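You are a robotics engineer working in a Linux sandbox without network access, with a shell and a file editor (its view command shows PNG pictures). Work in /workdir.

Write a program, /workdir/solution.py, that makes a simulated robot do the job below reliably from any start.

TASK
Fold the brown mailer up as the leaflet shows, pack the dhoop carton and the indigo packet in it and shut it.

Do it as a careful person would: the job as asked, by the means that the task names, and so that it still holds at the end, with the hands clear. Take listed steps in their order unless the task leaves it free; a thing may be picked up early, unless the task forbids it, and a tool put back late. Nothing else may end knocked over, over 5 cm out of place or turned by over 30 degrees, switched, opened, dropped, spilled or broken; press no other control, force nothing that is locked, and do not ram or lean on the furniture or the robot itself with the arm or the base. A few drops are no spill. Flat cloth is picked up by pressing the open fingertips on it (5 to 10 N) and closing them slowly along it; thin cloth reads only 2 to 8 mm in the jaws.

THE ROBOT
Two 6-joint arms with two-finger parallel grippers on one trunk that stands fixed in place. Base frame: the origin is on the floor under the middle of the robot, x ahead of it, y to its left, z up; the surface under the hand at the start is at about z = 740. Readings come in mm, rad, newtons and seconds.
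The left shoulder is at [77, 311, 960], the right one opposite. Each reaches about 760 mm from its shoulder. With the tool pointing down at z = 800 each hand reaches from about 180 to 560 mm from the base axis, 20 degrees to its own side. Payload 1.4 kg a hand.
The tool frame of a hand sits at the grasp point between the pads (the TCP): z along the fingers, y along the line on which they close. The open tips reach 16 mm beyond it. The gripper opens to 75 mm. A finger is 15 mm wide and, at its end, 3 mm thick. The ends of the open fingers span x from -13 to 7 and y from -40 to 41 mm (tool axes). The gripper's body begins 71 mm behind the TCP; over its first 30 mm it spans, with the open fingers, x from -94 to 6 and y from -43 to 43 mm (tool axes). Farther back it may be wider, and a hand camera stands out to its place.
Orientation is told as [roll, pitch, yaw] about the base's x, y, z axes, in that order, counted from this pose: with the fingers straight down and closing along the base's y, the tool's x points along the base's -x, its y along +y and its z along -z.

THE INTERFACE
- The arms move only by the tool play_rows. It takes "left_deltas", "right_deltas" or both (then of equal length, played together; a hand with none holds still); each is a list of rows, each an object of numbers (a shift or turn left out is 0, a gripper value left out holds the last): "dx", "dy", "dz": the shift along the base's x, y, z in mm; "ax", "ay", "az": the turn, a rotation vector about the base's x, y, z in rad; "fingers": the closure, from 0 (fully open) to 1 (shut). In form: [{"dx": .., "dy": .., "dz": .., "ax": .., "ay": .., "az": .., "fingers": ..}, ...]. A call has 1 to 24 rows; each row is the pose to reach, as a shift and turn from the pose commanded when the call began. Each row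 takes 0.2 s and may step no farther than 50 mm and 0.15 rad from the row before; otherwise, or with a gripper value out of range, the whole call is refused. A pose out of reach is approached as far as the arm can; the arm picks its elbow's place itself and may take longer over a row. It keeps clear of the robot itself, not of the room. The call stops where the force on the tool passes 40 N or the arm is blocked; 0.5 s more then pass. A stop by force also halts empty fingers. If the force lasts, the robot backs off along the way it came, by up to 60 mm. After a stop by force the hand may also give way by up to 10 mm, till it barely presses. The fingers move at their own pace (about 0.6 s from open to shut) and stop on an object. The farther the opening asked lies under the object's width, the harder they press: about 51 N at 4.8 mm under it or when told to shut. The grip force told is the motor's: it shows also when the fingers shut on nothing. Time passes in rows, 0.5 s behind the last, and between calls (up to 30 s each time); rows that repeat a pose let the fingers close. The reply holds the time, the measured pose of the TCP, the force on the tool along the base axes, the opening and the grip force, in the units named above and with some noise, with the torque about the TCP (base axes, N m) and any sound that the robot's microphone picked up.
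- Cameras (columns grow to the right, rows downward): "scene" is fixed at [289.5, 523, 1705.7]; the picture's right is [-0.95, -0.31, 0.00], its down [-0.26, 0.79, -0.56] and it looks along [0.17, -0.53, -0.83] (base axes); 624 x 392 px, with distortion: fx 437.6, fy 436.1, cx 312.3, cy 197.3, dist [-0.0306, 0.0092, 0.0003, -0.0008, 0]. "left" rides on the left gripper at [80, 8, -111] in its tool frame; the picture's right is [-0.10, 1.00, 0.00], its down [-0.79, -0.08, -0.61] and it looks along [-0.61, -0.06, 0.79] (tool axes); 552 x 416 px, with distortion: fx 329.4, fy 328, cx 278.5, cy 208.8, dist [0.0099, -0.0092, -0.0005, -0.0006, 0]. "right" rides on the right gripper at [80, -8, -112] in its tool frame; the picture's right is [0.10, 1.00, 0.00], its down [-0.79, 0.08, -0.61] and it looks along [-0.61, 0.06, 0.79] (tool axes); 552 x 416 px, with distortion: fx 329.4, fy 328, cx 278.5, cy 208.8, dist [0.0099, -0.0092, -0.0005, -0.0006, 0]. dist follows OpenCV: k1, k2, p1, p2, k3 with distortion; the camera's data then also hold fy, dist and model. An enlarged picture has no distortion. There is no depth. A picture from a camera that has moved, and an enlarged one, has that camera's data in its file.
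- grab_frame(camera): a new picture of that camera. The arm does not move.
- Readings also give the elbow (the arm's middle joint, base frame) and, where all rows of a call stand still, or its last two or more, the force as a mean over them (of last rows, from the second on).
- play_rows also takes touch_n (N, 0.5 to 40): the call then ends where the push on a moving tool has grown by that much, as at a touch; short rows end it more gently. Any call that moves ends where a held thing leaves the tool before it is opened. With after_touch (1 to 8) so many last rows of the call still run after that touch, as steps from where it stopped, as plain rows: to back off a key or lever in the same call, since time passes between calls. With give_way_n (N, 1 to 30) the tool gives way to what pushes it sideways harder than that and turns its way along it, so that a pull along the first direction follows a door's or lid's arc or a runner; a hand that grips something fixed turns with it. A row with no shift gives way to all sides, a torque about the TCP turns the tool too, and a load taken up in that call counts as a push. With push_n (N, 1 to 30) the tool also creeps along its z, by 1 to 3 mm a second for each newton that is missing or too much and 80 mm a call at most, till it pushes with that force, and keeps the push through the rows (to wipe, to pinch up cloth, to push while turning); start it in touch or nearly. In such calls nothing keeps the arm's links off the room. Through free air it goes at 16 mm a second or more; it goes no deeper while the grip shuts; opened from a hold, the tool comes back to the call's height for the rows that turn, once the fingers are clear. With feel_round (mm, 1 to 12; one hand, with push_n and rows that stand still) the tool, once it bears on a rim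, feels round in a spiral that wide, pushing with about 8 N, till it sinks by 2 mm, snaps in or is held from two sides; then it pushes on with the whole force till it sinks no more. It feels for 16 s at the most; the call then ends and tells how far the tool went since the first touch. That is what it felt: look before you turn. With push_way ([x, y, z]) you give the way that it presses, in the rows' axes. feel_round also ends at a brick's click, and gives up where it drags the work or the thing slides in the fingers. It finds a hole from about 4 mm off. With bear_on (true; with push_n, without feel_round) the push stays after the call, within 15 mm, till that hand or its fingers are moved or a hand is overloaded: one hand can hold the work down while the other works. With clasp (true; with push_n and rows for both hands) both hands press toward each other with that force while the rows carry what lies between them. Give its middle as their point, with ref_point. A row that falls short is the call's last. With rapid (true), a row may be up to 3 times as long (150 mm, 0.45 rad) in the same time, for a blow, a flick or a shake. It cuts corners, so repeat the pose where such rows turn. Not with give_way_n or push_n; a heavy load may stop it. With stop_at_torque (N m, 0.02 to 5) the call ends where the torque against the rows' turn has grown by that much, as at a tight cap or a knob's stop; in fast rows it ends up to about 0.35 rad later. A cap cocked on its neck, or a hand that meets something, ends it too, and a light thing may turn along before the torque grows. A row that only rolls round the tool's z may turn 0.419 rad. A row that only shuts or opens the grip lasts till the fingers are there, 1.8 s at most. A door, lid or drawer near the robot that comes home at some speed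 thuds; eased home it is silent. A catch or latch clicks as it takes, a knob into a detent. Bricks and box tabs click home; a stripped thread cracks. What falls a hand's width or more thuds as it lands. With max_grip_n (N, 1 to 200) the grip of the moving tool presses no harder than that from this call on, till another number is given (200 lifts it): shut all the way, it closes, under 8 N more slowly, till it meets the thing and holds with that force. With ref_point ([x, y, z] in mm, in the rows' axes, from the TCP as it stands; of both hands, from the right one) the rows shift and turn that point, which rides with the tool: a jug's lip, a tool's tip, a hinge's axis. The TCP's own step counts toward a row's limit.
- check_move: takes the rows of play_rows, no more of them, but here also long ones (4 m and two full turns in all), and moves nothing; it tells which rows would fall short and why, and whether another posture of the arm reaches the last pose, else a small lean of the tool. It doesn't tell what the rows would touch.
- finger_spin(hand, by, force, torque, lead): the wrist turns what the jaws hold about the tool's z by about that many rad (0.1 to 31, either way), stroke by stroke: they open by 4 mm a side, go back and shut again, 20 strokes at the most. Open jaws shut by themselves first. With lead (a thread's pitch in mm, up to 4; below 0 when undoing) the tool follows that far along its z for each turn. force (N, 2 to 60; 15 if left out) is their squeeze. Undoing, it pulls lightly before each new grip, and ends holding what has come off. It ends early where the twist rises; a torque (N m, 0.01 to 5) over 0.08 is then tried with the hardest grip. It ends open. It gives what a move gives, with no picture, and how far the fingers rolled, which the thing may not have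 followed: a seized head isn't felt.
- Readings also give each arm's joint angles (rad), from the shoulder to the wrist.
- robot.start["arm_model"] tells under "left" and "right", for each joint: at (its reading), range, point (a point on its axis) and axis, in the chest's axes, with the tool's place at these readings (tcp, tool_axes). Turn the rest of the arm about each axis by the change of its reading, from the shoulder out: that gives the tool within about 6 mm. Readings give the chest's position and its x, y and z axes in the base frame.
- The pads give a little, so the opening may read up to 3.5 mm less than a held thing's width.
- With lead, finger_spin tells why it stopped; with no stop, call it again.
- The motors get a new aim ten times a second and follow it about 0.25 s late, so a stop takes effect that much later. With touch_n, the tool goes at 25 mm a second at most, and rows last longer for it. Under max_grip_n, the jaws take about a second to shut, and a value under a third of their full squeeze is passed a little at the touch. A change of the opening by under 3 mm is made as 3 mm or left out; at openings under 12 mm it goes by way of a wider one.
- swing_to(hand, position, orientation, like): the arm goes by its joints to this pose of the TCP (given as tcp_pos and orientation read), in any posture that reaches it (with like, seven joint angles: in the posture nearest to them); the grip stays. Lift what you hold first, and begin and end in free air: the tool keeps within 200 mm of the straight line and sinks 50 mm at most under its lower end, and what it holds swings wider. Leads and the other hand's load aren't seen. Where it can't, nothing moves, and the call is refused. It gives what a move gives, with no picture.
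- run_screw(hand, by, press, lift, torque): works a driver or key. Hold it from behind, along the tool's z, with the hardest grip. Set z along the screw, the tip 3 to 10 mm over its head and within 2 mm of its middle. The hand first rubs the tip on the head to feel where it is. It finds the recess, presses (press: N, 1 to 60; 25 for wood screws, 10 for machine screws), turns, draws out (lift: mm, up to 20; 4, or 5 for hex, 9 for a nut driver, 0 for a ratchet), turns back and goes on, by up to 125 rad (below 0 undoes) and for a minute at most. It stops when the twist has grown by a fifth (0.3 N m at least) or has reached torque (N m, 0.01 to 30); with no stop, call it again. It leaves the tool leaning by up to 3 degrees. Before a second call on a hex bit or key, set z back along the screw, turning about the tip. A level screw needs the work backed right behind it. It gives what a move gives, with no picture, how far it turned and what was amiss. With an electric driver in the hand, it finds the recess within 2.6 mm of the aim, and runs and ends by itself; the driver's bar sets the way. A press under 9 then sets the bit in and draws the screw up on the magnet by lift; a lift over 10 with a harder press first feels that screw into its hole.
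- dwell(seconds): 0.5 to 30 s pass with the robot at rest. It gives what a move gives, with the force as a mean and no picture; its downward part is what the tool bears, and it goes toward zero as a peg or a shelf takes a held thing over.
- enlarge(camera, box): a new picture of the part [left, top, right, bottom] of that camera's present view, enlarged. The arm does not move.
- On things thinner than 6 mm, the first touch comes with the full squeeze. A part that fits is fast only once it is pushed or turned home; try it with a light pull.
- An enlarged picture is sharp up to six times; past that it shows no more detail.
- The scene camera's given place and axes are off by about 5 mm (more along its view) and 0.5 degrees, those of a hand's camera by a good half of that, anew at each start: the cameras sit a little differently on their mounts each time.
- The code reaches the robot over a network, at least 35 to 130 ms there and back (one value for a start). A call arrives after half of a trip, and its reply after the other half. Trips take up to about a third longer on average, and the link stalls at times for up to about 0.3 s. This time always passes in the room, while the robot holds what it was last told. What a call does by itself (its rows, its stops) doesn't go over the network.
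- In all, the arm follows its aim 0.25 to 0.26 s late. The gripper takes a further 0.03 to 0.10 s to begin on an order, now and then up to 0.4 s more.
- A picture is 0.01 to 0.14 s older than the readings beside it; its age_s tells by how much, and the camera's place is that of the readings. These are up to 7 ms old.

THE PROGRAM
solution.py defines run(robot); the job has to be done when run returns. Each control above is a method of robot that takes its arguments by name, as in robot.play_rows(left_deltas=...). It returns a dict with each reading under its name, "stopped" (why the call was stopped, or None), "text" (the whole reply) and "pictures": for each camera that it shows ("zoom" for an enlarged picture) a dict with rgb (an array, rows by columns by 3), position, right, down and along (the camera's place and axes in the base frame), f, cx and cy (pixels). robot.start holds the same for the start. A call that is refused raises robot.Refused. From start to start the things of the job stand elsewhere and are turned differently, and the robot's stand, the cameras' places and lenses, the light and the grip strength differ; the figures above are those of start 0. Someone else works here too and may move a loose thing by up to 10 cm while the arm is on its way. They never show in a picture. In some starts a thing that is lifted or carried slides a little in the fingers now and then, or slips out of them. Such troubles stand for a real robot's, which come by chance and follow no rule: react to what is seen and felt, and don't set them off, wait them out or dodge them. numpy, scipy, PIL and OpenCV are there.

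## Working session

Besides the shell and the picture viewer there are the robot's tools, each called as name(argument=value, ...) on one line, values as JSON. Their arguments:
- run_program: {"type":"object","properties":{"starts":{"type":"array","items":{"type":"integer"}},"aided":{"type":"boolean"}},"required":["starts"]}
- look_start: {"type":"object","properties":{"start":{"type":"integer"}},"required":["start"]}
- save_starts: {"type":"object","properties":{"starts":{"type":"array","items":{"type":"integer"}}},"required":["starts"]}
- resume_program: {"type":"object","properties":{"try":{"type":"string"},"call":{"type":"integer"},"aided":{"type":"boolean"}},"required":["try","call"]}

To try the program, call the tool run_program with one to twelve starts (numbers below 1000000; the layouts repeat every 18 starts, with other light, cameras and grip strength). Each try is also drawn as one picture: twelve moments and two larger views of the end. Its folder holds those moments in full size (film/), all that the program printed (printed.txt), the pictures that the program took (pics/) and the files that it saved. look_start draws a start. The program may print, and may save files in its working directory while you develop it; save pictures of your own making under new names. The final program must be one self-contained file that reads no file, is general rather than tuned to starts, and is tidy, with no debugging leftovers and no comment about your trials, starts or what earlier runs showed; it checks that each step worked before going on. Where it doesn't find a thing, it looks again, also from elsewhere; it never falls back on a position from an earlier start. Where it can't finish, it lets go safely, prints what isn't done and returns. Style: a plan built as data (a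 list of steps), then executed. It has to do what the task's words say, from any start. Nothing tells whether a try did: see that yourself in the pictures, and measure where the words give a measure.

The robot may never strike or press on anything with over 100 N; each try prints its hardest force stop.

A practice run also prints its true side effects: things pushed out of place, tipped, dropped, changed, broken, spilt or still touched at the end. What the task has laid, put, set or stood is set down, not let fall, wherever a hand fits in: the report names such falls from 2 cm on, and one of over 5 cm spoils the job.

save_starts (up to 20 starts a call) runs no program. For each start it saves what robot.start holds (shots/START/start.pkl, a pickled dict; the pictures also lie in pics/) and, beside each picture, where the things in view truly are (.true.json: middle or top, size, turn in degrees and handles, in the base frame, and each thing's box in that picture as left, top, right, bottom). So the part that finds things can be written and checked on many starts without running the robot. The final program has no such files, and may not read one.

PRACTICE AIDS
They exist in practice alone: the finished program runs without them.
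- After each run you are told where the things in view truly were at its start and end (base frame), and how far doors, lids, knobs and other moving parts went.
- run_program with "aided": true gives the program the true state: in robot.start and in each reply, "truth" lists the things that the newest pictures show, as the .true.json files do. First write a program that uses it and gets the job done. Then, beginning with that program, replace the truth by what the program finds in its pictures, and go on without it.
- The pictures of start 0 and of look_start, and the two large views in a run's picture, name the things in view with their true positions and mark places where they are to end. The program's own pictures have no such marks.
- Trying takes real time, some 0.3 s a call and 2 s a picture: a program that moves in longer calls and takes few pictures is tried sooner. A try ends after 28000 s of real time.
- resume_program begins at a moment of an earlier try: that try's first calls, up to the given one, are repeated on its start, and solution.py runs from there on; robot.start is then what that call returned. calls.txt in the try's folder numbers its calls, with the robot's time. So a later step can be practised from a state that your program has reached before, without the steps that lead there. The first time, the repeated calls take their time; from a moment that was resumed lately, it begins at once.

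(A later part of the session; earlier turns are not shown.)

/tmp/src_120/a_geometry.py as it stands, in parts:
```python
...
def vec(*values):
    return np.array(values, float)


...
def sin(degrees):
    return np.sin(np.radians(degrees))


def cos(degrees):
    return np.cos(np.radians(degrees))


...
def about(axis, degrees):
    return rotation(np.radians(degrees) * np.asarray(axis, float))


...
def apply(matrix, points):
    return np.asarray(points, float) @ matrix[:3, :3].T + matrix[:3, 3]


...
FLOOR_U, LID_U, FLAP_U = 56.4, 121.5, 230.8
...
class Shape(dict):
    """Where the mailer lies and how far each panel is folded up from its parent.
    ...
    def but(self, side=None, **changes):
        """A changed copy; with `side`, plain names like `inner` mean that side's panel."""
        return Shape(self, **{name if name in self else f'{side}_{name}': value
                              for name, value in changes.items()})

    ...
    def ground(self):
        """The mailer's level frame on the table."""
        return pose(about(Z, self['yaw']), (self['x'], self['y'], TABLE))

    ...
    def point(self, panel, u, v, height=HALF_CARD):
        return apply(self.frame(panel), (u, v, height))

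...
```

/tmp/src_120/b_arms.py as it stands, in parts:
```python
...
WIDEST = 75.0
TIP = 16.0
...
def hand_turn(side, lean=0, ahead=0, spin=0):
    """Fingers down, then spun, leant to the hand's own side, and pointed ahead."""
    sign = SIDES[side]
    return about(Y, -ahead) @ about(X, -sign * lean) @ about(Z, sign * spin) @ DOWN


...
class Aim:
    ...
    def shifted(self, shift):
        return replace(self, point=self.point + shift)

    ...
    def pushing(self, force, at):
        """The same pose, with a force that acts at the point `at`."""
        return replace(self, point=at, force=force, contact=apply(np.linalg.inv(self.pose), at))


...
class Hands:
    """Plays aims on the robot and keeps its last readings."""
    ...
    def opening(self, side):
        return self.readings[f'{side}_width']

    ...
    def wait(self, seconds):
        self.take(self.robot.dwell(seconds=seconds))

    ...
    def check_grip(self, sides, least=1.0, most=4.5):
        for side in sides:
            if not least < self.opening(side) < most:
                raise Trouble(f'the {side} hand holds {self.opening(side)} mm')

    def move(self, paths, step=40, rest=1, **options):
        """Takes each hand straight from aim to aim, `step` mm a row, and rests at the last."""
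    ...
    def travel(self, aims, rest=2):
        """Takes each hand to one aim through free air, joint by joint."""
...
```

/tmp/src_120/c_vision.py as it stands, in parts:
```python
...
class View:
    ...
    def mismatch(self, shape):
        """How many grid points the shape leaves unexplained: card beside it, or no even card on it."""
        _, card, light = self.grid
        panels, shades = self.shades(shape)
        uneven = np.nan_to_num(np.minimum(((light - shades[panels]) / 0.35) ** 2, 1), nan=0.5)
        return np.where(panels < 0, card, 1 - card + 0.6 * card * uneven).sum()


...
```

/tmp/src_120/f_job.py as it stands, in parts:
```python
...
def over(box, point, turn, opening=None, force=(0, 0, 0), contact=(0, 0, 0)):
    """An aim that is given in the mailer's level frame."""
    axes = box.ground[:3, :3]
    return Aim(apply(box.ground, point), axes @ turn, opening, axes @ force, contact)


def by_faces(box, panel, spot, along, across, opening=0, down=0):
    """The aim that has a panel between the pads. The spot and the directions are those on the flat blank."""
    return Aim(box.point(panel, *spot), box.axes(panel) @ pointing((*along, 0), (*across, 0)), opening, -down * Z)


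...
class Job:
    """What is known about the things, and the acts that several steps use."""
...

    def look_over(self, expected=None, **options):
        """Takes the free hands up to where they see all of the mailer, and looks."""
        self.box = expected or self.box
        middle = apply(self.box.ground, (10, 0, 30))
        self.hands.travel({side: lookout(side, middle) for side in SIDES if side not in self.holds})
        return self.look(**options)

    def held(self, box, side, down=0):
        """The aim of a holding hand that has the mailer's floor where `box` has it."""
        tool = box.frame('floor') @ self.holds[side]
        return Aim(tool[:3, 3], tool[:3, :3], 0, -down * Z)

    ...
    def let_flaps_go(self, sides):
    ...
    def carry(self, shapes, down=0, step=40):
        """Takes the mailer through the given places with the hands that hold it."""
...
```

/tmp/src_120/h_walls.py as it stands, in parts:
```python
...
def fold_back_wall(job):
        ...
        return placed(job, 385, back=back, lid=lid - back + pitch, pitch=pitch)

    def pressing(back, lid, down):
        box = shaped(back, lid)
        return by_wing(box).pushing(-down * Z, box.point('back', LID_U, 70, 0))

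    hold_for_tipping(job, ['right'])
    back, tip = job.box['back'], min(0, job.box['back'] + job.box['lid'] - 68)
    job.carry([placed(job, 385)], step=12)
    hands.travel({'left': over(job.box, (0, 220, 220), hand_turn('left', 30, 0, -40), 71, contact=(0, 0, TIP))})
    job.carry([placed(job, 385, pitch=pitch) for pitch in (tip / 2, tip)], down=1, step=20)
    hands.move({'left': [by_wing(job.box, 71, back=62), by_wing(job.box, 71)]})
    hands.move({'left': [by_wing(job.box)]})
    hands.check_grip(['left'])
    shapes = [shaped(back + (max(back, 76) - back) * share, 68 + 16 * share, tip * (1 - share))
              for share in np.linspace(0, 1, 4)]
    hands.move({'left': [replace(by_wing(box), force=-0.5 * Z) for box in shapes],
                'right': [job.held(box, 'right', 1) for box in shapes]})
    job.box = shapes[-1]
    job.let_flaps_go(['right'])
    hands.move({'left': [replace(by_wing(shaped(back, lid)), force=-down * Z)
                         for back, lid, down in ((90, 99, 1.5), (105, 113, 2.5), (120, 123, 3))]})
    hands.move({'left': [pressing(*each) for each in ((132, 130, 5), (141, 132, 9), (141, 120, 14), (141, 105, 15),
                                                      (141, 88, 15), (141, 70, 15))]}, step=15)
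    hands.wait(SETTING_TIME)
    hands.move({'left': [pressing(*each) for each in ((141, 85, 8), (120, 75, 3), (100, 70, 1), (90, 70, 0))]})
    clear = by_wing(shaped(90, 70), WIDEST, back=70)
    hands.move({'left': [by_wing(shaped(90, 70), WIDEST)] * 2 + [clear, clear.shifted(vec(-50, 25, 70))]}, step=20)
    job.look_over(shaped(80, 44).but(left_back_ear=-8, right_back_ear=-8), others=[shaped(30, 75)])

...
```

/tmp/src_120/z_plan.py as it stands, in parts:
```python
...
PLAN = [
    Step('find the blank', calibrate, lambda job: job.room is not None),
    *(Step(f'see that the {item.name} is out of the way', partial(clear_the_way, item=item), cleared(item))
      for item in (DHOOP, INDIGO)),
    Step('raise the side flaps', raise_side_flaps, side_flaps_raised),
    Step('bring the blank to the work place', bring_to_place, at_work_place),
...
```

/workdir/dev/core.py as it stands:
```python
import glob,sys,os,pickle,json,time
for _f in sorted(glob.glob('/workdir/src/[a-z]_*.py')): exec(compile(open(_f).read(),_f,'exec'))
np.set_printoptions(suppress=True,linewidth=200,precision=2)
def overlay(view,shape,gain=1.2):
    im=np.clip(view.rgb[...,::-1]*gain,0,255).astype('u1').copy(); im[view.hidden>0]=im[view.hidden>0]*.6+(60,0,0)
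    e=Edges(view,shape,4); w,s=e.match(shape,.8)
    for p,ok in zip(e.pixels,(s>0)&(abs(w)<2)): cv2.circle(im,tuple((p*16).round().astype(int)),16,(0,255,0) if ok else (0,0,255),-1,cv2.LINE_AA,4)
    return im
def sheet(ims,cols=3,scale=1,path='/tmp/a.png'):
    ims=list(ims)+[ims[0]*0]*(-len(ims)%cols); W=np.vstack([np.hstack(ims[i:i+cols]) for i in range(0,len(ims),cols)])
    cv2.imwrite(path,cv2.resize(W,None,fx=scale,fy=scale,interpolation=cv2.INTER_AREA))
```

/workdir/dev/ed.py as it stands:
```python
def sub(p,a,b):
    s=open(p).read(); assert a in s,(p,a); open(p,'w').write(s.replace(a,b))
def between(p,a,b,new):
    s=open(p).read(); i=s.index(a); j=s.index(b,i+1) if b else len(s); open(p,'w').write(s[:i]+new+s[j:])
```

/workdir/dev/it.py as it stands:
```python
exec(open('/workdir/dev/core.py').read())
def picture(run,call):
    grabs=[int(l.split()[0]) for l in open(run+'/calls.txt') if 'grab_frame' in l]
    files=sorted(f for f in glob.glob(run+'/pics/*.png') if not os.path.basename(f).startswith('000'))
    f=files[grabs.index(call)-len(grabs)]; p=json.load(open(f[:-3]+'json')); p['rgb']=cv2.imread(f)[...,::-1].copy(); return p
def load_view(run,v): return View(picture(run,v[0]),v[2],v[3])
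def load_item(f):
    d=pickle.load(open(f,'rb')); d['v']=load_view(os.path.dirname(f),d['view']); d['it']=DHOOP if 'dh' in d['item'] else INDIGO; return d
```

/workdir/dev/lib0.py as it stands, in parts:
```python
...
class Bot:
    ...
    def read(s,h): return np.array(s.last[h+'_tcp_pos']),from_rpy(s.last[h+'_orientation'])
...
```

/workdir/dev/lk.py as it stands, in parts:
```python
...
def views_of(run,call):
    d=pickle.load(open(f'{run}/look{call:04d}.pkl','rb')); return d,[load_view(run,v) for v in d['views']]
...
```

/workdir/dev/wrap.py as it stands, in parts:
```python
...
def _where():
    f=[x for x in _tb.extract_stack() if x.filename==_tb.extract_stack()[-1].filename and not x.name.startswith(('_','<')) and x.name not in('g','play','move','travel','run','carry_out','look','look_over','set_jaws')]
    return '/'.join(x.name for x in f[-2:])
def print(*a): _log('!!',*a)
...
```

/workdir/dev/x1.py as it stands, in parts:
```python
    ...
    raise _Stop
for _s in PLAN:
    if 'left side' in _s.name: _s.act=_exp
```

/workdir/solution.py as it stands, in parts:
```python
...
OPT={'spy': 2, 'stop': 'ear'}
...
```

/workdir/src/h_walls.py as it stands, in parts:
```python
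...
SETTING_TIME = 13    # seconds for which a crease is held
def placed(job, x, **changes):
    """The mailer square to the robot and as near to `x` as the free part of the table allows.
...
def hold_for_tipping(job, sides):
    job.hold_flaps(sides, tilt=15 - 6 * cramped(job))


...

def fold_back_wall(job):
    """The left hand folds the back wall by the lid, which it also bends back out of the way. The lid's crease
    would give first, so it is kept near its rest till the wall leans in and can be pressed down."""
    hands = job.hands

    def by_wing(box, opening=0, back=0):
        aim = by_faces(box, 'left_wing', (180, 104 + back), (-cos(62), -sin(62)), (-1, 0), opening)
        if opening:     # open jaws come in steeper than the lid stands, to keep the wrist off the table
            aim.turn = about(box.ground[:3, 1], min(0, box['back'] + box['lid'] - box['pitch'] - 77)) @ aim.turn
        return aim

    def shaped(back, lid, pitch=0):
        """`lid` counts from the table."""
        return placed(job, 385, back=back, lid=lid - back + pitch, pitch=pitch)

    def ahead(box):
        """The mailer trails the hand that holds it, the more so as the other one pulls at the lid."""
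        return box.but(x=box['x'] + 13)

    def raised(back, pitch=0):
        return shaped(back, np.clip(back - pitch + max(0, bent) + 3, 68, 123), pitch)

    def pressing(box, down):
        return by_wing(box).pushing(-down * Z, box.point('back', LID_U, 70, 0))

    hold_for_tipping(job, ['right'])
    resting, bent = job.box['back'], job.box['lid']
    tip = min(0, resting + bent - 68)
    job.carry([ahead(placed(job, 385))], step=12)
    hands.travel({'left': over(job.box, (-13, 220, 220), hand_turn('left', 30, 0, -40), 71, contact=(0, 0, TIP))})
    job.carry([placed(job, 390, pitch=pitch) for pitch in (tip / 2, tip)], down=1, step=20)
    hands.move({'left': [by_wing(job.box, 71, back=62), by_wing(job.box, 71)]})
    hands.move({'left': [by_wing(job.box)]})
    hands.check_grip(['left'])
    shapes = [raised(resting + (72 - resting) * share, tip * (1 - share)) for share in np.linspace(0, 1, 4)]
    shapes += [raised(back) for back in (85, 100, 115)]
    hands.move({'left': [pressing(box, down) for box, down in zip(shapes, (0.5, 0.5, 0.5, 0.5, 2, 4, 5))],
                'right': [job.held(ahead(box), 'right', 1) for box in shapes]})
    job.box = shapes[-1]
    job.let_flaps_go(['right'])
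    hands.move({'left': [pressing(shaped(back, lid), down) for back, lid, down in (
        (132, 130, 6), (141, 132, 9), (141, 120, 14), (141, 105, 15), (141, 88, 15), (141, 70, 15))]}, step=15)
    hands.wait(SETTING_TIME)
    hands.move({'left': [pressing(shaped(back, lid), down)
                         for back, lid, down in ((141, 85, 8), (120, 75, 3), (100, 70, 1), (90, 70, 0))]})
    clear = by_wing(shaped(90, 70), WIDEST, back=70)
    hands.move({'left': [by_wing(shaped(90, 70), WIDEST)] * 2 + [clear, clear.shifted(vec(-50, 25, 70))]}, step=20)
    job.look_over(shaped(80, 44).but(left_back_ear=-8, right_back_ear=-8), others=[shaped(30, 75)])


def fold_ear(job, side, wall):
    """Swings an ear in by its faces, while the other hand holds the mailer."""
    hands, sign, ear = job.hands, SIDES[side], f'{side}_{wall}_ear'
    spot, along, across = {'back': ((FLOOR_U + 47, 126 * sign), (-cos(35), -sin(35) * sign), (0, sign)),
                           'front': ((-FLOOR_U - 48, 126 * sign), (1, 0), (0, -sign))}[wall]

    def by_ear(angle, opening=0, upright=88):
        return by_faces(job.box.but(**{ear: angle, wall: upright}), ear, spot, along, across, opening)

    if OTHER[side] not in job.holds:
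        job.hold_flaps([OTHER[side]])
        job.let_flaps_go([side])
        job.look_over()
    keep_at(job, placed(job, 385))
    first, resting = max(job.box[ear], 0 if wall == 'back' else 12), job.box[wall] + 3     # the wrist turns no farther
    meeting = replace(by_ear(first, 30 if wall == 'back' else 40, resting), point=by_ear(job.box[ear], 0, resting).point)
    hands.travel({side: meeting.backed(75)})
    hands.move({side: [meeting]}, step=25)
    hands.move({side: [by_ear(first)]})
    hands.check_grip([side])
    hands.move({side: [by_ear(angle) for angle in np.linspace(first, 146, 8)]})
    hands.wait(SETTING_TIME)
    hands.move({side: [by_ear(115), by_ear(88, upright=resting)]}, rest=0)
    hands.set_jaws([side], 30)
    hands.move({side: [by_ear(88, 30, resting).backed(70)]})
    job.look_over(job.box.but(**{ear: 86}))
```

```bash
cd /workdir && cat src/c_vision.py; cat dev/lk.py
```

```text
# ---------------------------------------------------------------------------------------------------
# Seeing the mailer
# ---------------------------------------------------------------------------------------------------

BLANK_CORNER, BLANK_CELL = vec(-125, -232), 0.5


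def blank_map():
    """The panel at each spot of the flat blank, -1 beside it."""
    labels = np.full((930, 840), -1, np.int16)
    for index, panel in enumerate(PANELS.values()):
        cv2.fillPoly(labels, [np.round((panel.outline - BLANK_CORNER) / BLANK_CELL).astype(np.int32)], index)
    return labels


def blank_edges():
    """Rows of points on the panels' edges: panel, u, v, outward direction, and the crease there or -1."""
    rows = []
    for name, panel in PANELS.items():
        outline = np.array(panel.outline, float)
        middle = outline.mean(axis=0)
        joined = [other for other in CREASES if name in (other, PANELS[other].parent)]
        for a, b in zip(outline, np.roll(outline, -1, axis=0)):
            length = np.linalg.norm(b - a)
            normal = vec(b[1] - a[1], a[0] - b[0]) / length
            normal *= np.sign(normal @ (a - middle))
            on = [INDEX[other] for other in joined
                  if np.abs(([a, b] - vec(*PANELS[other].crease)) @ PANELS[other].outward).max() < 0.1]
            count = int(length / 5)
            for k in range(count):
                rows.append((INDEX[name], *(a + (b - a) * (k + 0.5) / count), *normal, on[0] if on else -1))
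    return np.array(rows)


BLANK_MAP, BLANK_EDGES = blank_map(), blank_edges()


def ramp(values, low, high):
    return np.clip((values - low) / (high - low), 0, 1)


def sample(image, pixels, outside=0):
    flat = pixels.reshape(len(pixels), -1, 2).astype(np.float32)
    return cv2.remap(image, flat, None, cv2.INTER_LINEAR, borderValue=outside).reshape(pixels.shape[:-1])


def camera_pose(picture):
    axes = np.column_stack([picture['right'], picture['down'], picture['along']])
    return pose(Rotation.from_matrix(axes).as_matrix(), picture['position'])


class View:
    """A picture without distortion or colour cast, its camera's pose, and what the robot hides in it."""

    def __init__(self, picture, camera, robot_parts):
        self.camera = camera
        self.focal = vec(picture['f'], picture.get('fy', picture['f']))
        self.centre = vec(picture['cx'], picture['cy'])
        lens = np.vstack([np.column_stack([np.diag(self.focal), self.centre]), Z])
        rgb = cv2.undistort(picture['rgb'], lens, np.array(picture.get('dist', [0.0] * 5)))
        rgb = cv2.GaussianBlur(rgb.astype(np.float32), (0, 0), 0.7)
        self.hidden = self.robot_mask(rgb, robot_parts)
        self.rgb = rgb = rgb / self.colour_cast(rgb)
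        red, green, blue = np.moveaxis(rgb, 2, 0)
        self.light = np.log(red + green + 10)
        self.warmth = red - blue
        saturation = self.warmth / (red + blue + 6)
        hue = (green - blue) / np.maximum(self.warmth, 1)
        self.card = (ramp(saturation, 0.1, 0.2) * ramp(saturation, 0.66, 0.56)
                     * ramp(hue, 0.3, 0.38) * ramp(hue, 0.8, 0.7))
        grid = np.stack(np.meshgrid(np.arange(3, rgb.shape[1], 6), np.arange(3, rgb.shape[0], 6)), -1).reshape(-1, 2)
        grid = grid[self.hidden[grid[:, 1], grid[:, 0]] == 0]
        self.grid = self.rays(grid), self.card[grid[:, 1], grid[:, 0]], self.light[grid[:, 1], grid[:, 0]]

    def robot_mask(self, rgb, parts):
        mask = np.zeros(rgb.shape[:2], np.float32)
        for part in parts:
            pixels, depth = self.project(part)
            if depth.min() > 5:
                cv2.fillConvexPoly(mask, cv2.convexHull(pixels.clip(-5000, 5000).astype(np.int32)), 1)
        near = cv2.dilate(mask, np.ones((31, 31)))
        black = (rgb.max(axis=2) < 70) & (np.ptp(rgb, axis=2) < 12)
        return cv2.dilate(np.maximum(mask, near * black), np.ones((7, 7)))

    def colour_cast(self, rgb):
        """The tint of the grey table."""
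        colours = rgb[::4, ::4][self.hidden[::4, ::4] == 0]
        grey = colours[(np.ptp(colours, axis=1) < 0.3 * colours.max(axis=1)) & (colours[:, 0] < 1.12 * colours[:, 2])
                       & (colours.min(axis=1) > 50) & (colours.max(axis=1) < 235)]
        if len(grey) < 200:
            return np.ones(3, np.float32)
        return np.median(grey / grey.mean(axis=1, keepdims=True), axis=0)

    def project(self, points):
        local = (points - self.camera[:3, 3]) @ self.camera[:3, :3]
        return local[:, :2] / np.maximum(local[:, 2:], 1) * self.focal + self.centre, local[:, 2]

    def rays(self, pixels):
        return np.column_stack([(pixels - self.centre) / self.focal, np.ones(len(pixels))])

    def on_level(self, pixels, height):
        rays = self.rays(pixels) @ self.camera[:3, :3].T
        return self.camera[:3, 3] + rays * (height - self.camera[2, 3]) / np.minimum(rays[:, 2:], -0.01)

    def panels_hit(self, shape, rays):
        """The nearest panel along each ray, or -1."""
        seen_from = np.linalg.inv(shape.frames) @ self.camera
        eyes, ways = seen_from[:, :3, 3:], seen_from[:, :3, :3] @ rays.T
        faces = np.where(eyes[:, 2] > HALF_CARD, 2 * HALF_CARD, 0)
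        depth = (faces - eyes[:, 2]) / np.where(np.abs(ways[:, 2]) < 1e-6, 1e-6, ways[:, 2])
        u, v = (((eyes[:, k] + depth * ways[:, k] - BLANK_CORNER[k]) / BLANK_CELL + 0.5)
                .clip(0, BLANK_MAP.shape[1 - k] - 1).astype(int) for k in (0, 1))
        depth[(BLANK_MAP[v, u] != np.arange(len(PANELS))[:, None]) | (depth < 0)] = np.inf
        return np.where(np.isfinite(depth.min(axis=0)), depth.argmin(axis=0), -1)

    def shades(self, shape):
        """The panel under each grid point, and the mean brightness of each panel."""
        rays, card, light = self.grid
        panels = self.panels_hit(shape, rays)
        sums, counts = (np.bincount(panels + 1, values, len(PANELS) + 1)[1:] for values in (card * light, card))
        return panels, np.where(counts > 2, sums / (counts + 1e-6), np.nan)

    def mismatch(self, shape):
        """How many grid points the shape leaves unexplained: card beside it, or no even card on it."""
        _, card, light = self.grid
        panels, shades = self.shades(shape)
        uneven = np.nan_to_num(np.minimum(((light - shades[panels]) / 0.35) ** 2, 1), nan=0.5)
        return np.where(panels < 0, card, 1 - card + 0.6 * card * uneven).sum()


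class Edges:
    """The edges of a shape that should show in a view, and how strongly the picture has one nearby."""

    def __init__(self, view, shape, reach):
        self.view = view
        self.panel, crease = BLANK_EDGES[:, [0, 5]].T.astype(int)
        outward = np.column_stack([BLANK_EDGES[:, 3:5], np.zeros(len(crease))])
        facings = np.sign((np.linalg.inv(shape.frames) @ view.camera[:, 3])[:, 2] - HALF_CARD)
        faces, facing = shape.frames[:, :3, 2] * facings[:, None], facings[self.panel]
        folds = np.array([0] + [shape[name] for name in CREASES] + [0])[crease].clip(-110, 110)
        mitre = facing * HALF_CARD * np.tan(np.radians(folds) / 2)
        self.local = np.column_stack([BLANK_EDGES[:, 1:3], HALF_CARD * (1 + facing)]) - outward * mitre[:, None]

        pixels, depth = view.project(self.points(shape))
        along, out = (view.project(self.points(shape, way))[0] - pixels for way in (np.cross(outward, Z), outward))
        along /= np.linalg.norm(along, axis=1, keepdims=True) + 1e-9
        normal = along[:, ::-1] * (1, -1)
        normal *= np.sign((normal * out).sum(axis=1, keepdims=True))
        inside, outside = (view.panels_hit(shape, view.rays(pixels + k * normal)) for k in (-2.5, 3.5))
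        shades = view.shades(shape)[1]
        contrast = np.nan_to_num(shades[self.panel] - shades[outside])
        contrast[(faces[self.panel] * faces[outside]).sum(axis=1) > 0.88] = 0
        shows = ((depth > 30) & (inside == self.panel) & ((outside < 0) | (np.abs(contrast) > 0.15))
                 & (sample(view.hidden, pixels[:, None] + normal[:, None] * [[-4], [0], [4]], 1).max(axis=1) < 0.1))

        self.panel, self.local = self.panel[shows], self.local[shows]
        self.pixels, self.normal = pixels[shows], normal[shows]
        self.offsets = np.arange(-reach, reach + 0.1, 0.5)
        self.strength = np.zeros((0, len(self.offsets)))
        if shows.any():
            self.strength = self.edge_strength(along[shows], outside[shows] < 0, np.sign(contrast[shows]))

    def points(self, shape, shift=0):
        frames = shape.frames[self.panel]
        return np.einsum('nij,nj->ni', frames[:, :3, :3], self.local + shift) + frames[:, :3, 3]

    def edge_strength(self, along, outline, polarity):
        def profile(image, shift):
            line = self.pixels[:, None] + self.normal[:, None] * (self.offsets + shift)[:, None]
            return sum(sample(image, line + k * along[:, None]) for k in (-1.5, 0, 1.5)) / 3

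        view = self.view
        card_in, card_out = profile(view.card, -3), profile(view.card, 4)
        warmth = (profile(view.warmth, -1) - profile(view.warmth, 1)) / (np.abs(profile(view.warmth, -3)) + 10)
        light = (profile(view.light, -1) - profile(view.light, 1)) * polarity[:, None]
        strength = np.where(outline[:, None], 2 * warmth * (1 - card_out), 4 * light * card_out) * card_in
        clear = 1 - np.maximum(profile(view.hidden, -3), profile(view.hidden, 3))
        return np.tanh(np.maximum(strength, 0)) * clear

    def positions(self, shape):
        """How far along its normal each point has moved in the picture."""
        return ((self.view.project(self.points(shape))[0] - self.pixels) * self.normal).sum(axis=1)

    def match(self, shape, spread):
        """For each point, the way to the likeliest edge in the picture, and that edge's strength."""
        positions = self.positions(shape)
        peaks = (self.strength >= np.roll(self.strength, 1, 1)) & (self.strength > np.roll(self.strength, -1, 1))
        peaks[:, [0, -1]] = False
        score = self.strength * peaks / (1 + ((self.offsets - positions[:, None]) / (2 * spread)) ** 2)
        rows, best = np.arange(len(score)), score.argmax(axis=1).clip(1, len(self.offsets) - 2)
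        before, at, after = (self.strength[rows, best + k] for k in (-1, 0, 1))
        fine = 0.25 * np.clip((before - after) / np.minimum(before - 2 * at + after, -1e-6), -1, 1)
        return self.offsets[best] + fine - positions, at * peaks[rows, best] * (at > 0.15)

    def camera_slopes(self, shape):
        """The points' motion along their normals for a shift and a turn of the camera."""
        points = self.points(shape)
        pixels = self.view.project(points)[0]
        shift = np.column_stack([((self.view.project(points - axis * 0.1)[0] - pixels) * self.normal).sum(axis=1) * 10
                                 for axis in (X, Y, Z)])
        return np.hstack([shift, np.cross(points - self.view.camera[:3, 3], shift)])


def scan_table(views, shape, reach):
    """The shape, shifted by up to `reach` and turned, where it explains the pictures best."""
    shifts = np.arange(-reach, reach + 1, 40)
    trials = (shape.but(x=shape['x'] + x, y=shape['y'] + y, yaw=shape['yaw'] + yaw)
              for x, y, yaw in product(shifts, shifts, range(-40, 41, 20)))
    return min(trials, key=lambda trial: sum(view.mismatch(trial) for view in views))


def search_shape(views, shape, expected, doubts, scales):
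    """Coarse fit: tries steps in each value of the shape for as long as they explain more of the pictures."""
    def cost(trial):
        straying = sum(np.log1p(((trial[name] - expected[name]) / doubt) ** 2) for name, doubt in doubts.items())
        return sum(view.mismatch(trial) for view in views) + 1.5 * straying

    loose = [name for name, doubt in doubts.items() if doubt > 2]
    moves = [{name: 0.5 if name in ('yaw', 'roll') else 1} for name in loose]
    moves += [{PANELS[name].parent: 1, name: -1} for name in loose if name in PANELS and PANELS[name].parent in loose]
    best = cost(shape)
    for scale, move, sign in product(scales, moves, (1, -1)):
        for _ in range(4):
            trial = shape.but(**{name: shape[name] + sign * scale * share for name, share in move.items()})
            if (value := cost(trial)) >= best:
                break
            shape, best = trial, value
    return shape, best


@dataclass
class Fit:
    shape: Shape
    quality: float             # the share of the expected edge points that were found
    seen: np.ndarray           # the number of edge points found on each panel
    information: np.ndarray    # what the pictures alone tell about the values that were fitted


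def fit_edges(views, shape, expected, doubts, camera_doubt):
    """Fine fit of the shape's values named in `doubts`, and of each view's camera pose, to the edges."""
    names, given = list(doubts), [view.camera for view in views]
    prior = np.r_[[doubts[name] for name in names], np.tile(camera_doubt, len(views))] ** -2.0
    for reach, spread in ((16, 6), (10, 3), (6, 1.5), (4, 0.8)):
        all_edges = [Edges(view, shape, reach) for view in views]
        for _ in range(3):
            trials = [shape.but(**{name: shape[name] + 0.01}) for name in names]
            information, pull = np.zeros((len(prior),) * 2), np.zeros(len(prior))
            found = []
            for k, edges in enumerate(all_edges):
                ways, strength = edges.match(shape, spread)
                positions = edges.positions(shape)
                slopes = np.zeros((len(ways), len(prior)))
                for column, trial in enumerate(trials):
                    slopes[:, column] = (edges.positions(trial) - positions) * 100
                slopes[:, len(names) + 6 * k:][:, :6] = edges.camera_slopes(shape)
                weights = strength / (1 + (ways / spread) ** 2) / (2 * spread) ** 2
                information += slopes.T @ (slopes * weights[:, None])
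                pull += slopes.T @ (weights * ways)
                found.append(edges.panel[(strength > 0) & (np.abs(ways) < 2)])
            strayed = np.concatenate([[shape[name] - expected[name] for name in names],
                                      *(difference(view.camera, camera) for view, camera in zip(views, given))])
            step = np.linalg.solve(information + np.diag(prior), pull - prior * strayed)
            shape = shape.but(**{name: shape[name] + change for name, change in zip(names, step)})
            for view, twist in zip(views, step[len(names):].reshape(-1, 6)):
                view.camera = nudged(view.camera, twist)
    seen = np.bincount(np.concatenate(found), minlength=len(PANELS))
    return Fit(shape, seen.sum() / (10 + sum(len(edges.panel) for edges in all_edges)), seen, information)


"""python3 dev/lk.py runs/NNN call : overlay of a look (got, truth) -> /tmp/a.png"""
import sys; sys.path.insert(0,'/workdir/dev')
from it import *
def views_of(run,call):
    d=pickle.load(open(f'{run}/look{call:04d}.pkl','rb')); return d,[load_view(run,v) for v in d['views']]
if __name__=='__main__':
    run=glob.glob(sys.argv[1]+'*')[-1]; d,V=views_of(run,int(sys.argv[2]))
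    sheet([overlay(v,Shape(d['got'])) for v in V],2)
```

```bash
cd /workdir && cat > /tmp/t3.py <<'E'
import sys; sys.path.insert(0,'/workdir/dev')
from lk import *
import core
run='runs/118_start137'
for call in (127,153,179):
    d,V=views_of(run,call)
    f=lambda s:{k:round(s[k]) for k in('x','y','yaw','back','lid','flap','left_wing','right_wing')}
    print(call,'exp',f(d['expected']),'\n got',f(d['got']),'\n truth',f(d['truth']))
    E=Shape(d['expected'])
    for sh in [E]+[E.but(**k) for k in [dict(back=30, lid=0), dict(back=30, lid=45), dict(back=55, lid=0)]]:
        fit=Job.fit(V,sh,sh,d['doubts']); print('   ',f(fit.shape),round(fit.quality,3),fit.seen.sum(),round(sum(v.mismatch(fit.shape) for v in V)))
E
python3 /tmp/t3.py
```

```text
127 exp {'x': 339, 'y': -53, 'yaw': 4, 'back': 37, 'lid': 32, 'flap': 0, 'left_wing': 0, 'right_wing': 0} 
 got {'x': 338, 'y': -54, 'yaw': 4, 'back': 45, 'lid': -1, 'flap': 0, 'left_wing': 0, 'right_wing': -3} 
 truth {'x': 338, 'y': -54, 'yaw': 5, 'back': 37, 'lid': 32, 'flap': 0, 'left_wing': -1, 'right_wing': 1}
    {'x': 338, 'y': -54, 'yaw': 4, 'back': 41, 'lid': 30, 'flap': 0, 'left_wing': 0, 'right_wing': -5} 0.885 476 384
    {'x': 338, 'y': -54, 'yaw': 4, 'back': 43, 'lid': 7, 'flap': 0, 'left_wing': 0, 'right_wing': 2} 0.881 476 385
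    {'x': 338, 'y': -54, 'yaw': 4, 'back': 41, 'lid': 42, 'flap': 0, 'left_wing': 0, 'right_wing': -9} 0.883 475 384
    {'x': 338, 'y': -54, 'yaw': 4, 'back': 45, 'lid': -1, 'flap': 0, 'left_wing': 0, 'right_wing': -3} 0.885 471 388
153 exp {'x': 314, 'y': -42, 'yaw': 1, 'back': 36, 'lid': 49, 'flap': 0, 'left_wing': 0, 'right_wing': 0} 
 got {'x': 314, 'y': -42, 'yaw': 1, 'back': 42, 'lid': 49, 'flap': 0, 'left_wing': -8, 'right_wing': -4} 
 truth {'x': 313, 'y': -42, 'yaw': 1, 'back': 35, 'lid': 50, 'flap': 0, 'left_wing': 0, 'right_wing': 1}
    {'x': 314, 'y': -42, 'yaw': 1, 'back': 42, 'lid': 49, 'flap': 0, 'left_wing': -8, 'right_wing': -4} 0.925 650 370
    {'x': 314, 'y': -42, 'yaw': 1, 'back': 45, 'lid': 9, 'flap': 0, 'left_wing': 1, 'right_wing': 4} 0.908 511 370
    {'x': 314, 'y': -42, 'yaw': 1, 'back': 41, 'lid': 47, 'flap': 0, 'left_wing': -7, 'right_wing': -3} 0.922 646 370
    {'x': 314, 'y': -42, 'yaw': 1, 'back': 46, 'lid': 7, 'flap': 0, 'left_wing': 1, 'right_wing': 3} 0.902 507 370
179 exp {'x': 329, 'y': -55, 'yaw': -2, 'back': 37, 'lid': 49, 'flap': 0, 'left_wing': -6, 'right_wing': 0} 
 got {'x': 328, 'y': -55, 'yaw': -2, 'back': 36, 'lid': 43, 'flap': 0, 'left_wing': -5, 'right_wing': -2} 
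 truth {'x': 328, 'y': -55, 'yaw': -2, 'back': 36, 'lid': 51, 'flap': 0, 'left_wing': -3, 'right_wing': 1}
    {'x': 328, 'y': -55, 'yaw': -2, 'back': 36, 'lid': 44, 'flap': 0, 'left_wing': -6, 'right_wing': -2} 0.819 397 386
    {'x': 328, 'y': -55, 'yaw': -2, 'back': 39, 'lid': 7, 'flap': 0, 'left_wing': -2, 'right_wing': 2} 0.733 376 394
    {'x': 328, 'y': -55, 'yaw': -2, 'back': 36, 'lid': 40, 'flap': 0, 'left_wing': -5, 'right_wing': -2} 0.799 522 378
    {'x': 328, 'y': -55, 'yaw': -2, 'back': 43, 'lid': 3, 'flap': 0, 'left_wing': -5, 'right_wing': 0} 0.738 378 390
```

```bash
cd /workdir && python3 dev/lk.py runs/118_start137 127 && cp /tmp/a.png /tmp/a1.png && python3 dev/lk.py runs/118_start137 120 && python3 -c "
from PIL import Image
a=Image.open('/tmp/a1.png');b=Image.open('/tmp/a.png');c=Image.new('RGB',(a.width,a.height*2));c.paste(a,(0,0));c.paste(b,(0,a.height));c.save('/tmp/a.png')"
```

```text
(no output)
```

View /tmp/a.png

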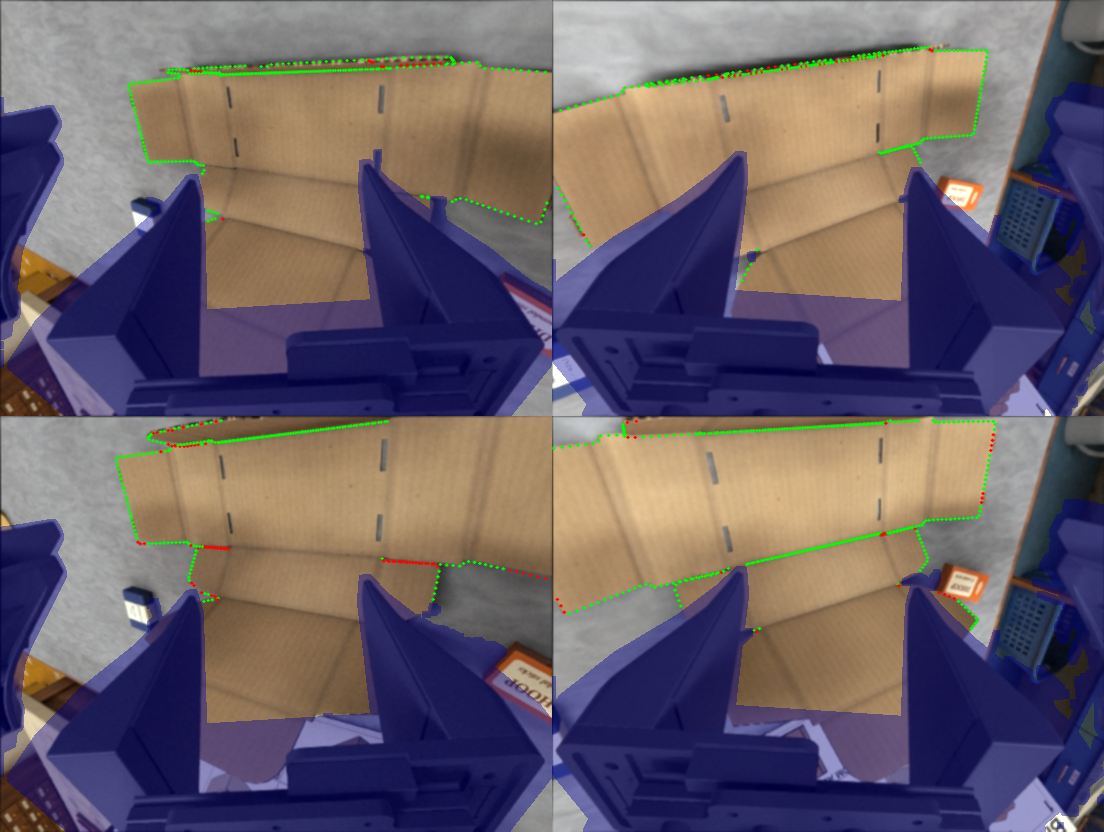

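```bash
cd /workdir && python3 - <<'E'
import sys; sys.path.insert(0,'dev')
from ed import *
old=open('/tmp/src_120/h_walls.py').read()
old=old[old.index('def fold_back_wall(job):'):old.index('def fold_ear(job')]
open('dev/old_back.py','w').write(old.replace('def fold_back_wall','def _old_back')+'''
for _s in PLAN:
    if _s.name=='fold up the back wall': _s.act=lambda job:(fold_back_wall if job.attempt>=OPT.get('new',1) else _old_back)(job)
''')
p='src/h_walls.py'
between(p,'def fold_back_wall(job):','def fold_ear(job','''def fold_back_wall(job):
    """The left hand folds the back wall by the lid, which it also bends back out of the way. The lid's crease
    would give first, so the floor is pressed on the table, whose friction then bears a pull at the wall's top."""
    hands = job.hands

    def by_wing(box, opening=0, back=0):
        aim = by_faces(box, 'left_wing', (180, 104 + back), (-cos(62), -sin(62)), (-1, 0), opening)
        if opening:     # open jaws come in steeper than the lid stands, to keep the wrist off the table
            aim.turn = about(box.ground[:3, 1], min(0, box['back'] + box['lid'] - box['pitch'] - 77)) @ aim.turn
        return aim

    def shaped(back, lid, pitch=0):
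        """`lid` counts from the table."""
        return placed(job, 385, back=back, lid=lid - back + pitch, pitch=pitch)

    def raised(back, pitch=0):
        return shaped(back, np.clip(back - pitch + 8 + 1.5 * max(0, bent), 68, 125), pitch)

    def pressing(box, down, pull=0):
        return by_wing(box).pushing(vec(-pull, 0, -down), box.point('back', LID_U, 70, 0))

    def leading(box):
        """The mailer trails the hand that holds it."""
        return box.but(x=box['x'] + 12)

    if job.attempt:
        job.look_over(ahead=120, others=[job.box.but(back=35, lid=lid) for lid in (0, 45)], back=10, lid=20)
    hold_for_tipping(job, ['right'])
    resting, bent = job.box['back'], job.box['lid']
    tip = min(0, resting + bent - 68)
    job.carry([leading(placed(job, 385))], step=12)
    hands.travel({'left': over(job.box, (-12, 220, 220), hand_turn('left', 30, 0, -40), 71, contact=(0, 0, TIP))})
    job.carry([placed(job, 388, pitch=pitch) for pitch in (tip / 2, tip)], down=1, step=20)
    hands.move({'left': [by_wing(job.box, 71, back=62), by_wing(job.box, 71)]})
    hands.move({'left': [by_wing(job.box)]})
    hands.check_grip(['left'])
    shapes = [raised(resting + (76 - resting) * share, tip * (1 - share)) for share in np.linspace(0, 1, 4)]
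    hands.move({'left': [pressing(box, down, down / 2) for box, down in zip(shapes, (0.5, 0.5, 1, 3))],
                'right': [job.held(leading(box), 'right', 1) for box in shapes]})
    job.box = shapes[-1]
    job.let_flaps_go(['right'])
    hands.move({'left': [pressing(raised(back), down, pull)
                         for back, down, pull in ((82, 6, 3), (92, 7, 3.5), (105, 7, 3), (118, 6, 1))]}, step=15)
    hands.move({'left': [pressing(shaped(back, lid), down) for back, lid, down in (
        (132, 130, 6), (141, 132, 9), (141, 120, 14), (141, 105, 15), (141, 88, 15), (141, 70, 15))]}, step=15)
    hands.wait(SETTING_TIME)
    hands.move({'left': [pressing(shaped(back, lid), down)
                         for back, lid, down in ((141, 85, 8), (120, 75, 3), (100, 70, 1), (90, 70, 0))]})
    clear = by_wing(shaped(90, 70), WIDEST, back=70)
    hands.move({'left': [by_wing(shaped(90, 70), WIDEST)] * 2 + [clear, clear.shifted(vec(-50, 25, 70))]}, step=20)
    job.look_over(shaped(80, 44).but(left_back_ear=-8, right_back_ear=-8), others=[shaped(30, 75)])


''')
p='src/f_job.py'
sub(p,'''    def look_over(self, expected=None, **options):
        """Takes the free hands up to where they see all of the mailer, and looks."""
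        self.box = expected or self.box
        middle = apply(self.box.ground, (10, 0, 30))''','''    def look_over(self, expected=None, ahead=10, **options):
        """Takes the free hands up to where they see the mailer, so far `ahead` of its middle, and looks."""
        self.box = expected or self.box
        middle = apply(self.box.ground, (ahead, 0, 30))''')
E
cat > dev/split2.py <<'E'

_play1=Hands.play
def _split(s,stations,step,rest,**k):
    if _REPLAY or not _where().endswith(OPT.get('in','')) or s.opening('left')>5: return _play1(s,stations,step,rest,**k)
    n=len(next(iter(stations.values())))
    for i in range(n):
        _play1(s,{h:p[i:i+1] for h,p in stations.items()},step,rest if i==n-1 else 0,**k)
Hands.play=_split
E
cat > dev/stop_wait.py <<'E'

def _sw(s,sec): raise _Stop
Hands.wait=_sw
E
./b "runs/118_start137:fold up the back wall" spy=2 moves=1 in=fold_back_wall +dev/stop_on_trouble.py +dev/split2.py +dev/stop_wait.py; OMP_NUM_THREADS=1 true
```

```text
resume runs/118_start137 104 fold up the back wall
```

resume_program(try="runs/118_start137", call=104, aided=true)

```text
start 137: the program ran to its end; ended at 223 s after 35 calls; force stops 0; side effects: order box lid is still touched; order box left dust is still touched; picture: runs/123_start137/film.png
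truly, at the start (base frame, mm): brown mailer middle [275.0, -99.0, 741.0], turned -75.0 degrees; dhoop carton middle [391.0, 204.0, 749.0], turned -109.0 degrees; brown mailer inside top [278.0, -98.0, 743.0], turned -75.0 degrees; indigo packet middle [533.0, -332.0, 751.0], turned 0.0 degrees; brown mailer left outer wall middle [241.0, 22.0, 741.0], turned to -0.0 degrees (shut 90.0, open 0.0); brown mailer left wall top middle [232.0, 57.0, 741.0], turned to 0.0 degrees (shut 90.0, open 0.0); brown mailer left back ear middle [329.0, 35.0, 741.0], turned to 0.0 degrees (shut 90.0, open 0.0); brown mailer left inner wall middle [222.0, 91.0, 741.0], turned to 0.0 degrees (shut 90.0, open 0.0); brown mailer left front ear middle [160.0, -11.0, 741.0], turned to -0.0 degrees (shut 90.0, open 0.0); brown mailer back wall middle [361.0, -75.0, 741.0], turned to -0.0 degrees (shut 90.0, open 0.0); brown mailer left lid wing middle [417.0, 50.0, 741.0], turned to 0.0 degrees (shut 90.0, open 0.0); brown mailer front wall middle [189.0, -123.0, 741.0], turned to 0.0 degrees (shut 90.0, open 0.0); brown mailer lid middle [445.0, -52.0, 741.0], turned to -0.0 degrees (shut 90.0, open 0.0); brown mailer right back ear middle [389.0, -187.0, 741.0], turned to 0.0 degrees (shut 90.0, open 0.0); brown mailer right outer wall middle [308.0, -221.0, 741.0], turned to -0.0 degrees (shut 90.0, open 0.0); brown mailer tuck flap middle [525.0, -30.0, 741.0], turned to -0.0 degrees (shut 90.0, open 0.0)
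truly, at the end (base frame, mm): brown mailer middle [362.0, -57.0, 742.0], turned -95.0 degrees; dhoop carton middle [480.0, 202.0, 749.0], turned -109.0 degrees; brown mailer inside top [366.0, -58.0, 743.0], turned -95.0 degrees; indigo packet middle [533.0, -332.0, 751.0], turned 0.0 degrees; brown mailer left lid wing middle [363.0, 49.0, 842.0], turned to 3.8 degrees (shut 90.0, open 0.0); brown mailer right inner wall middle [344.0, -248.0, 760.0], turned to 32.8 degrees (shut 90.0, open 0.0); brown mailer left front ear middle [311.0, 63.0, 772.0], turned to -1.0 degrees (shut 90.0, open 0.0); brown mailer left back ear middle [413.0, 53.0, 768.0], turned to -0.8 degrees (shut 90.0, open 0.0); brown mailer lid middle [354.0, -57.0, 843.0], turned to 0.2 degrees (shut 90.0, open 0.0); brown mailer right wall top middle [346.0, -219.0, 742.0], turned to 2.6 degrees (shut 90.0, open 0.0); brown mailer left outer wall middle [374.0, 68.0, 742.0], turned to 0.4 degrees (shut 90.0, open 0.0); brown mailer right back ear middle [391.0, -176.0, 768.0], turned to -0.8 degrees (shut 90.0, open 0.0); brown mailer left wall top middle [377.0, 104.0, 742.0], turned to 2.0 degrees (shut 90.0, open 0.0); brown mailer tuck flap middle [310.0, -52.0, 914.0], turned to 0.0 degrees (shut 90.0, open 0.0); brown mailer left inner wall middle [380.0, 133.0, 760.0], turned to 31.5 degrees (shut 90.0, open 0.0); brown mailer front wall middle [301.0, -52.0, 773.0], turned to 81.6 degrees (shut 90.0, open 0.0)
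truly, parts that move: brown mailer left outer wall turns from 90 (shut) to 0 (open) degrees: -0 at the start, -0 to 1.3 on the way, 0.4 at the end; brown mailer left wall top turns from 90 (shut) to 0 (open) degrees: 0 at the start, 0 to 2.1 on the way, 2 at the end; brown mailer left back ear turns from 90 (shut) to 0 (open) degrees: 0 at the start, -2 to 0.2 on the way, -0.8 at the end; brown mailer left inner wall turns from 90 (shut) to 0 (open) degrees: 0 at the start, 0 to 31.7 on the way, 31.5 at the end; brown mailer left front ear turns from 90 (shut) to 0 (open) degrees: -0 at the start, -1 to -0 on the way, -1 at the end; brown mailer back wall turns from 90 (shut) to 0 (open) degrees: -0 at the start, -0 to 117.9 on the way, 117.9 at the end; brown mailer left lid wing turns from 90 (shut) to 0 (open) degrees: 0 at the start, -2 to 4 on the way, 3.8 at the end; brown mailer front wall turns from 90 (shut) to 0 (open) degrees: 0 at the start, 0 to 82.8 on the way, 81.6 at the end
```

```bash
cd /workdir && cat > rl2 <<'E'
#!/bin/bash
d=$(ls -d /workdir/runs/*|tail -1); { grep -q "live after" $d/log.txt && sed -n '/live after/,$p' $d/log.txt || cat $d/log.txt; } | sed -E 's/ (l|r)(t|i|o|fe|be)=[^ ]*//g; s/ F=[^ ]*//; s/ mv ([0-9]+) [a-z_\/]* / mv \1 /; s/ r \[.*//' | awk '/^ *spy/{if(p)print p; p=$0; next} /^ *mv/{print p, $0; p=""; next} {if(p)print p; p=""; print}' | sed 's/  */ /g' | cut -c1-${1:-170}
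E
chmod +x rl2; ./rl2
```

```text
== fold up the back wall call 104 t=195 real 0
 spy 384,-48,0 y0.5 p0 r0 B=28 mv 106
 spy 384,-48,-0 y0.5 p0 r-0 B=28 mv 108 l [-14, 220, 219] e [-2, 0, -1] F [0, 0, 0] w71.0 g0
 spy 390,-44,1 y-0.1 p-38 r-0 B=28 mv 110
 spy 390,-44,1 y-0.2 p-38 r-0 B=28 mv 112 l [75, 90, 179] e [-1, 1, 0] F [1, 0, 0] w71.0 g0
 spy 390,-44,1 y0.0 p-39 r0 B=32 mv 114 l [77, 89, 183] e [2, -1, 3] F [-3, -1, 0] w2.1 g52
 spy 391,-42,1 y0.4 p-38 r-0 B=36 L=2 mv 116 l [68, 90, 185] e [5, 0, 5] F [11, 1, 2] w2.1 g52
 spy 388,-42,1 y1.5 p-25 r0 B=49 L=4 mv 118 l [74, 91, 164] e [2, 0, 5] F [0, 0, 2] w2.1 g51
 spy 383,-43,1 y2.4 p-12 r0 B=60 L=8 lw=-2 mv 120 l [76, 91, 140] e [4, -1, 7] F [3, 0, 2] w2.1 g52
 spy 378,-45,-0 y3.0 p2 r0 B=72 L=11 lw=-2 mv 122 l [71, 91, 115] e [12, -4, 18] F [3, 1, 3] w2.1 g52
 spy 377,-45,0 y2.9 p0 r0 B=71 L=11 lw=-2 mv 124
 spy 377,-45,0 y2.9 p0 r-0 B=71 L=11 lw=-2 mv 126
 spy 367,-45,0 y2.2 p-0 r-0 B=74 L=11 mv 128 l [57, 91, 115] e [27, -10, 34] F [8, 2, 7] w2.1 g52
 spy 367,-45,2 y2.3 p0 r-1 B=84 L=11 mv 130 l [36, 92, 117] e [40, -12, 44] F [4, 2, 12] w2.1 g51
 spy 366,-45,1 y1.6 p-0 r-0 B=96 L=12 mv 132 l [10, 89, 115] e [43, -16, 53] F [0, 4, 13] w2.1 g51
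 spy 368,-50,-0 y-2.7 p-0 r0 B=118 L=4 lw=2 mv 134 l [-17, 84, 103] e [21, -22, 46] F [-1, 3, 12] w2.1 g52
 spy 373,-52,0 y-2.4 p-0 r-0 L=-2 lw=2 mv 136 l [-28, 83, 93] e [19, -24, 45] F [-1, 2, 10] w2.1 g52
 spy 374,-52,-0 y-2.3 p-0 r-0 L=-6 lw=2 mv 138 l [-36, 84, 84] e [36, -33, 64] F [-1, 2, 13] w2.1 g52
 >> 139 fold_back_wall/play_once stopped in row 3 (left hand): the arm was blocked; the commanded pose is now the measured one
!! fold up the back wall: stopped in row 3 (left hand): the arm was blocked; the commanded pose is now the measured one
stopped
end real 68
```

```bash
cd /workdir && cp /tmp/src_120/h_walls.py src/h_walls.py && cp /tmp/src_120/f_job.py src/f_job.py && python3 - <<'E'
import sys; sys.path.insert(0,'dev')
from ed import *
p='src/h_walls.py'
sub(p,'''    def pressing(back, lid, down):
        box = shaped(back, lid)
        return by_wing(box).pushing(-down * Z, box.point('back', LID_U, 70, 0))
''','''    def pressing(back, lid, down):
        box = shaped(back, lid)
        return by_wing(box).pushing(-down * Z, box.point('back', LID_U, 70, 0))

    def leading(box):
        """The mailer trails the hand that holds it. If it lay too near, the lid's crease would give, not the wall's."""
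        return box.but(x=box['x'] + 12)
''')
sub(p,'''    job.carry([placed(job, 385)], step=12)
    hands.travel({'left': over(job.box, (0, 220, 220), hand_turn('left', 30, 0, -40), 71, contact=(0, 0, TIP))})
    job.carry([placed(job, 385, pitch=pitch) for pitch in (tip / 2, tip)], down=1, step=20)
''','''    job.carry([leading(placed(job, 385))], step=12)
    hands.travel({'left': over(job.box, (-12, 220, 220), hand_turn('left', 30, 0, -40), 71, contact=(0, 0, TIP))})
    job.carry([placed(job, 388, pitch=pitch) for pitch in (tip / 2, tip)], down=1, step=20)
''')
sub(p,"'right': [job.held(box, 'right', 1) for box in shapes]})\n    job.box = shapes[-1]\n    job.let_flaps_go(['right'])","'right': [job.held(leading(box), 'right', 1) for box in shapes]})\n    job.box = shapes[-1]\n    job.let_flaps_go(['right'])")
E
cp src/h_walls.py /tmp/h_a.py
sed -i 's/((90, 99, 1.5), (105, 113, 2.5), (120, 123, 3))\]})/((83,91,1),(90, 99, 1.5),(97,106,2), (105, 113, 2.5),(112,118,3), (120, 123, 3))]}); raise _Stop/' src/h_walls.py
./b "runs/118_start137:fold up the back wall" spy=2 moves=1 in=fold_back_wall +dev/stop_on_trouble.py +dev/split2.py; cp /tmp/h_a.py src/h_walls.py
```

```text
resume runs/118_start137 104 fold up the back wall
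```

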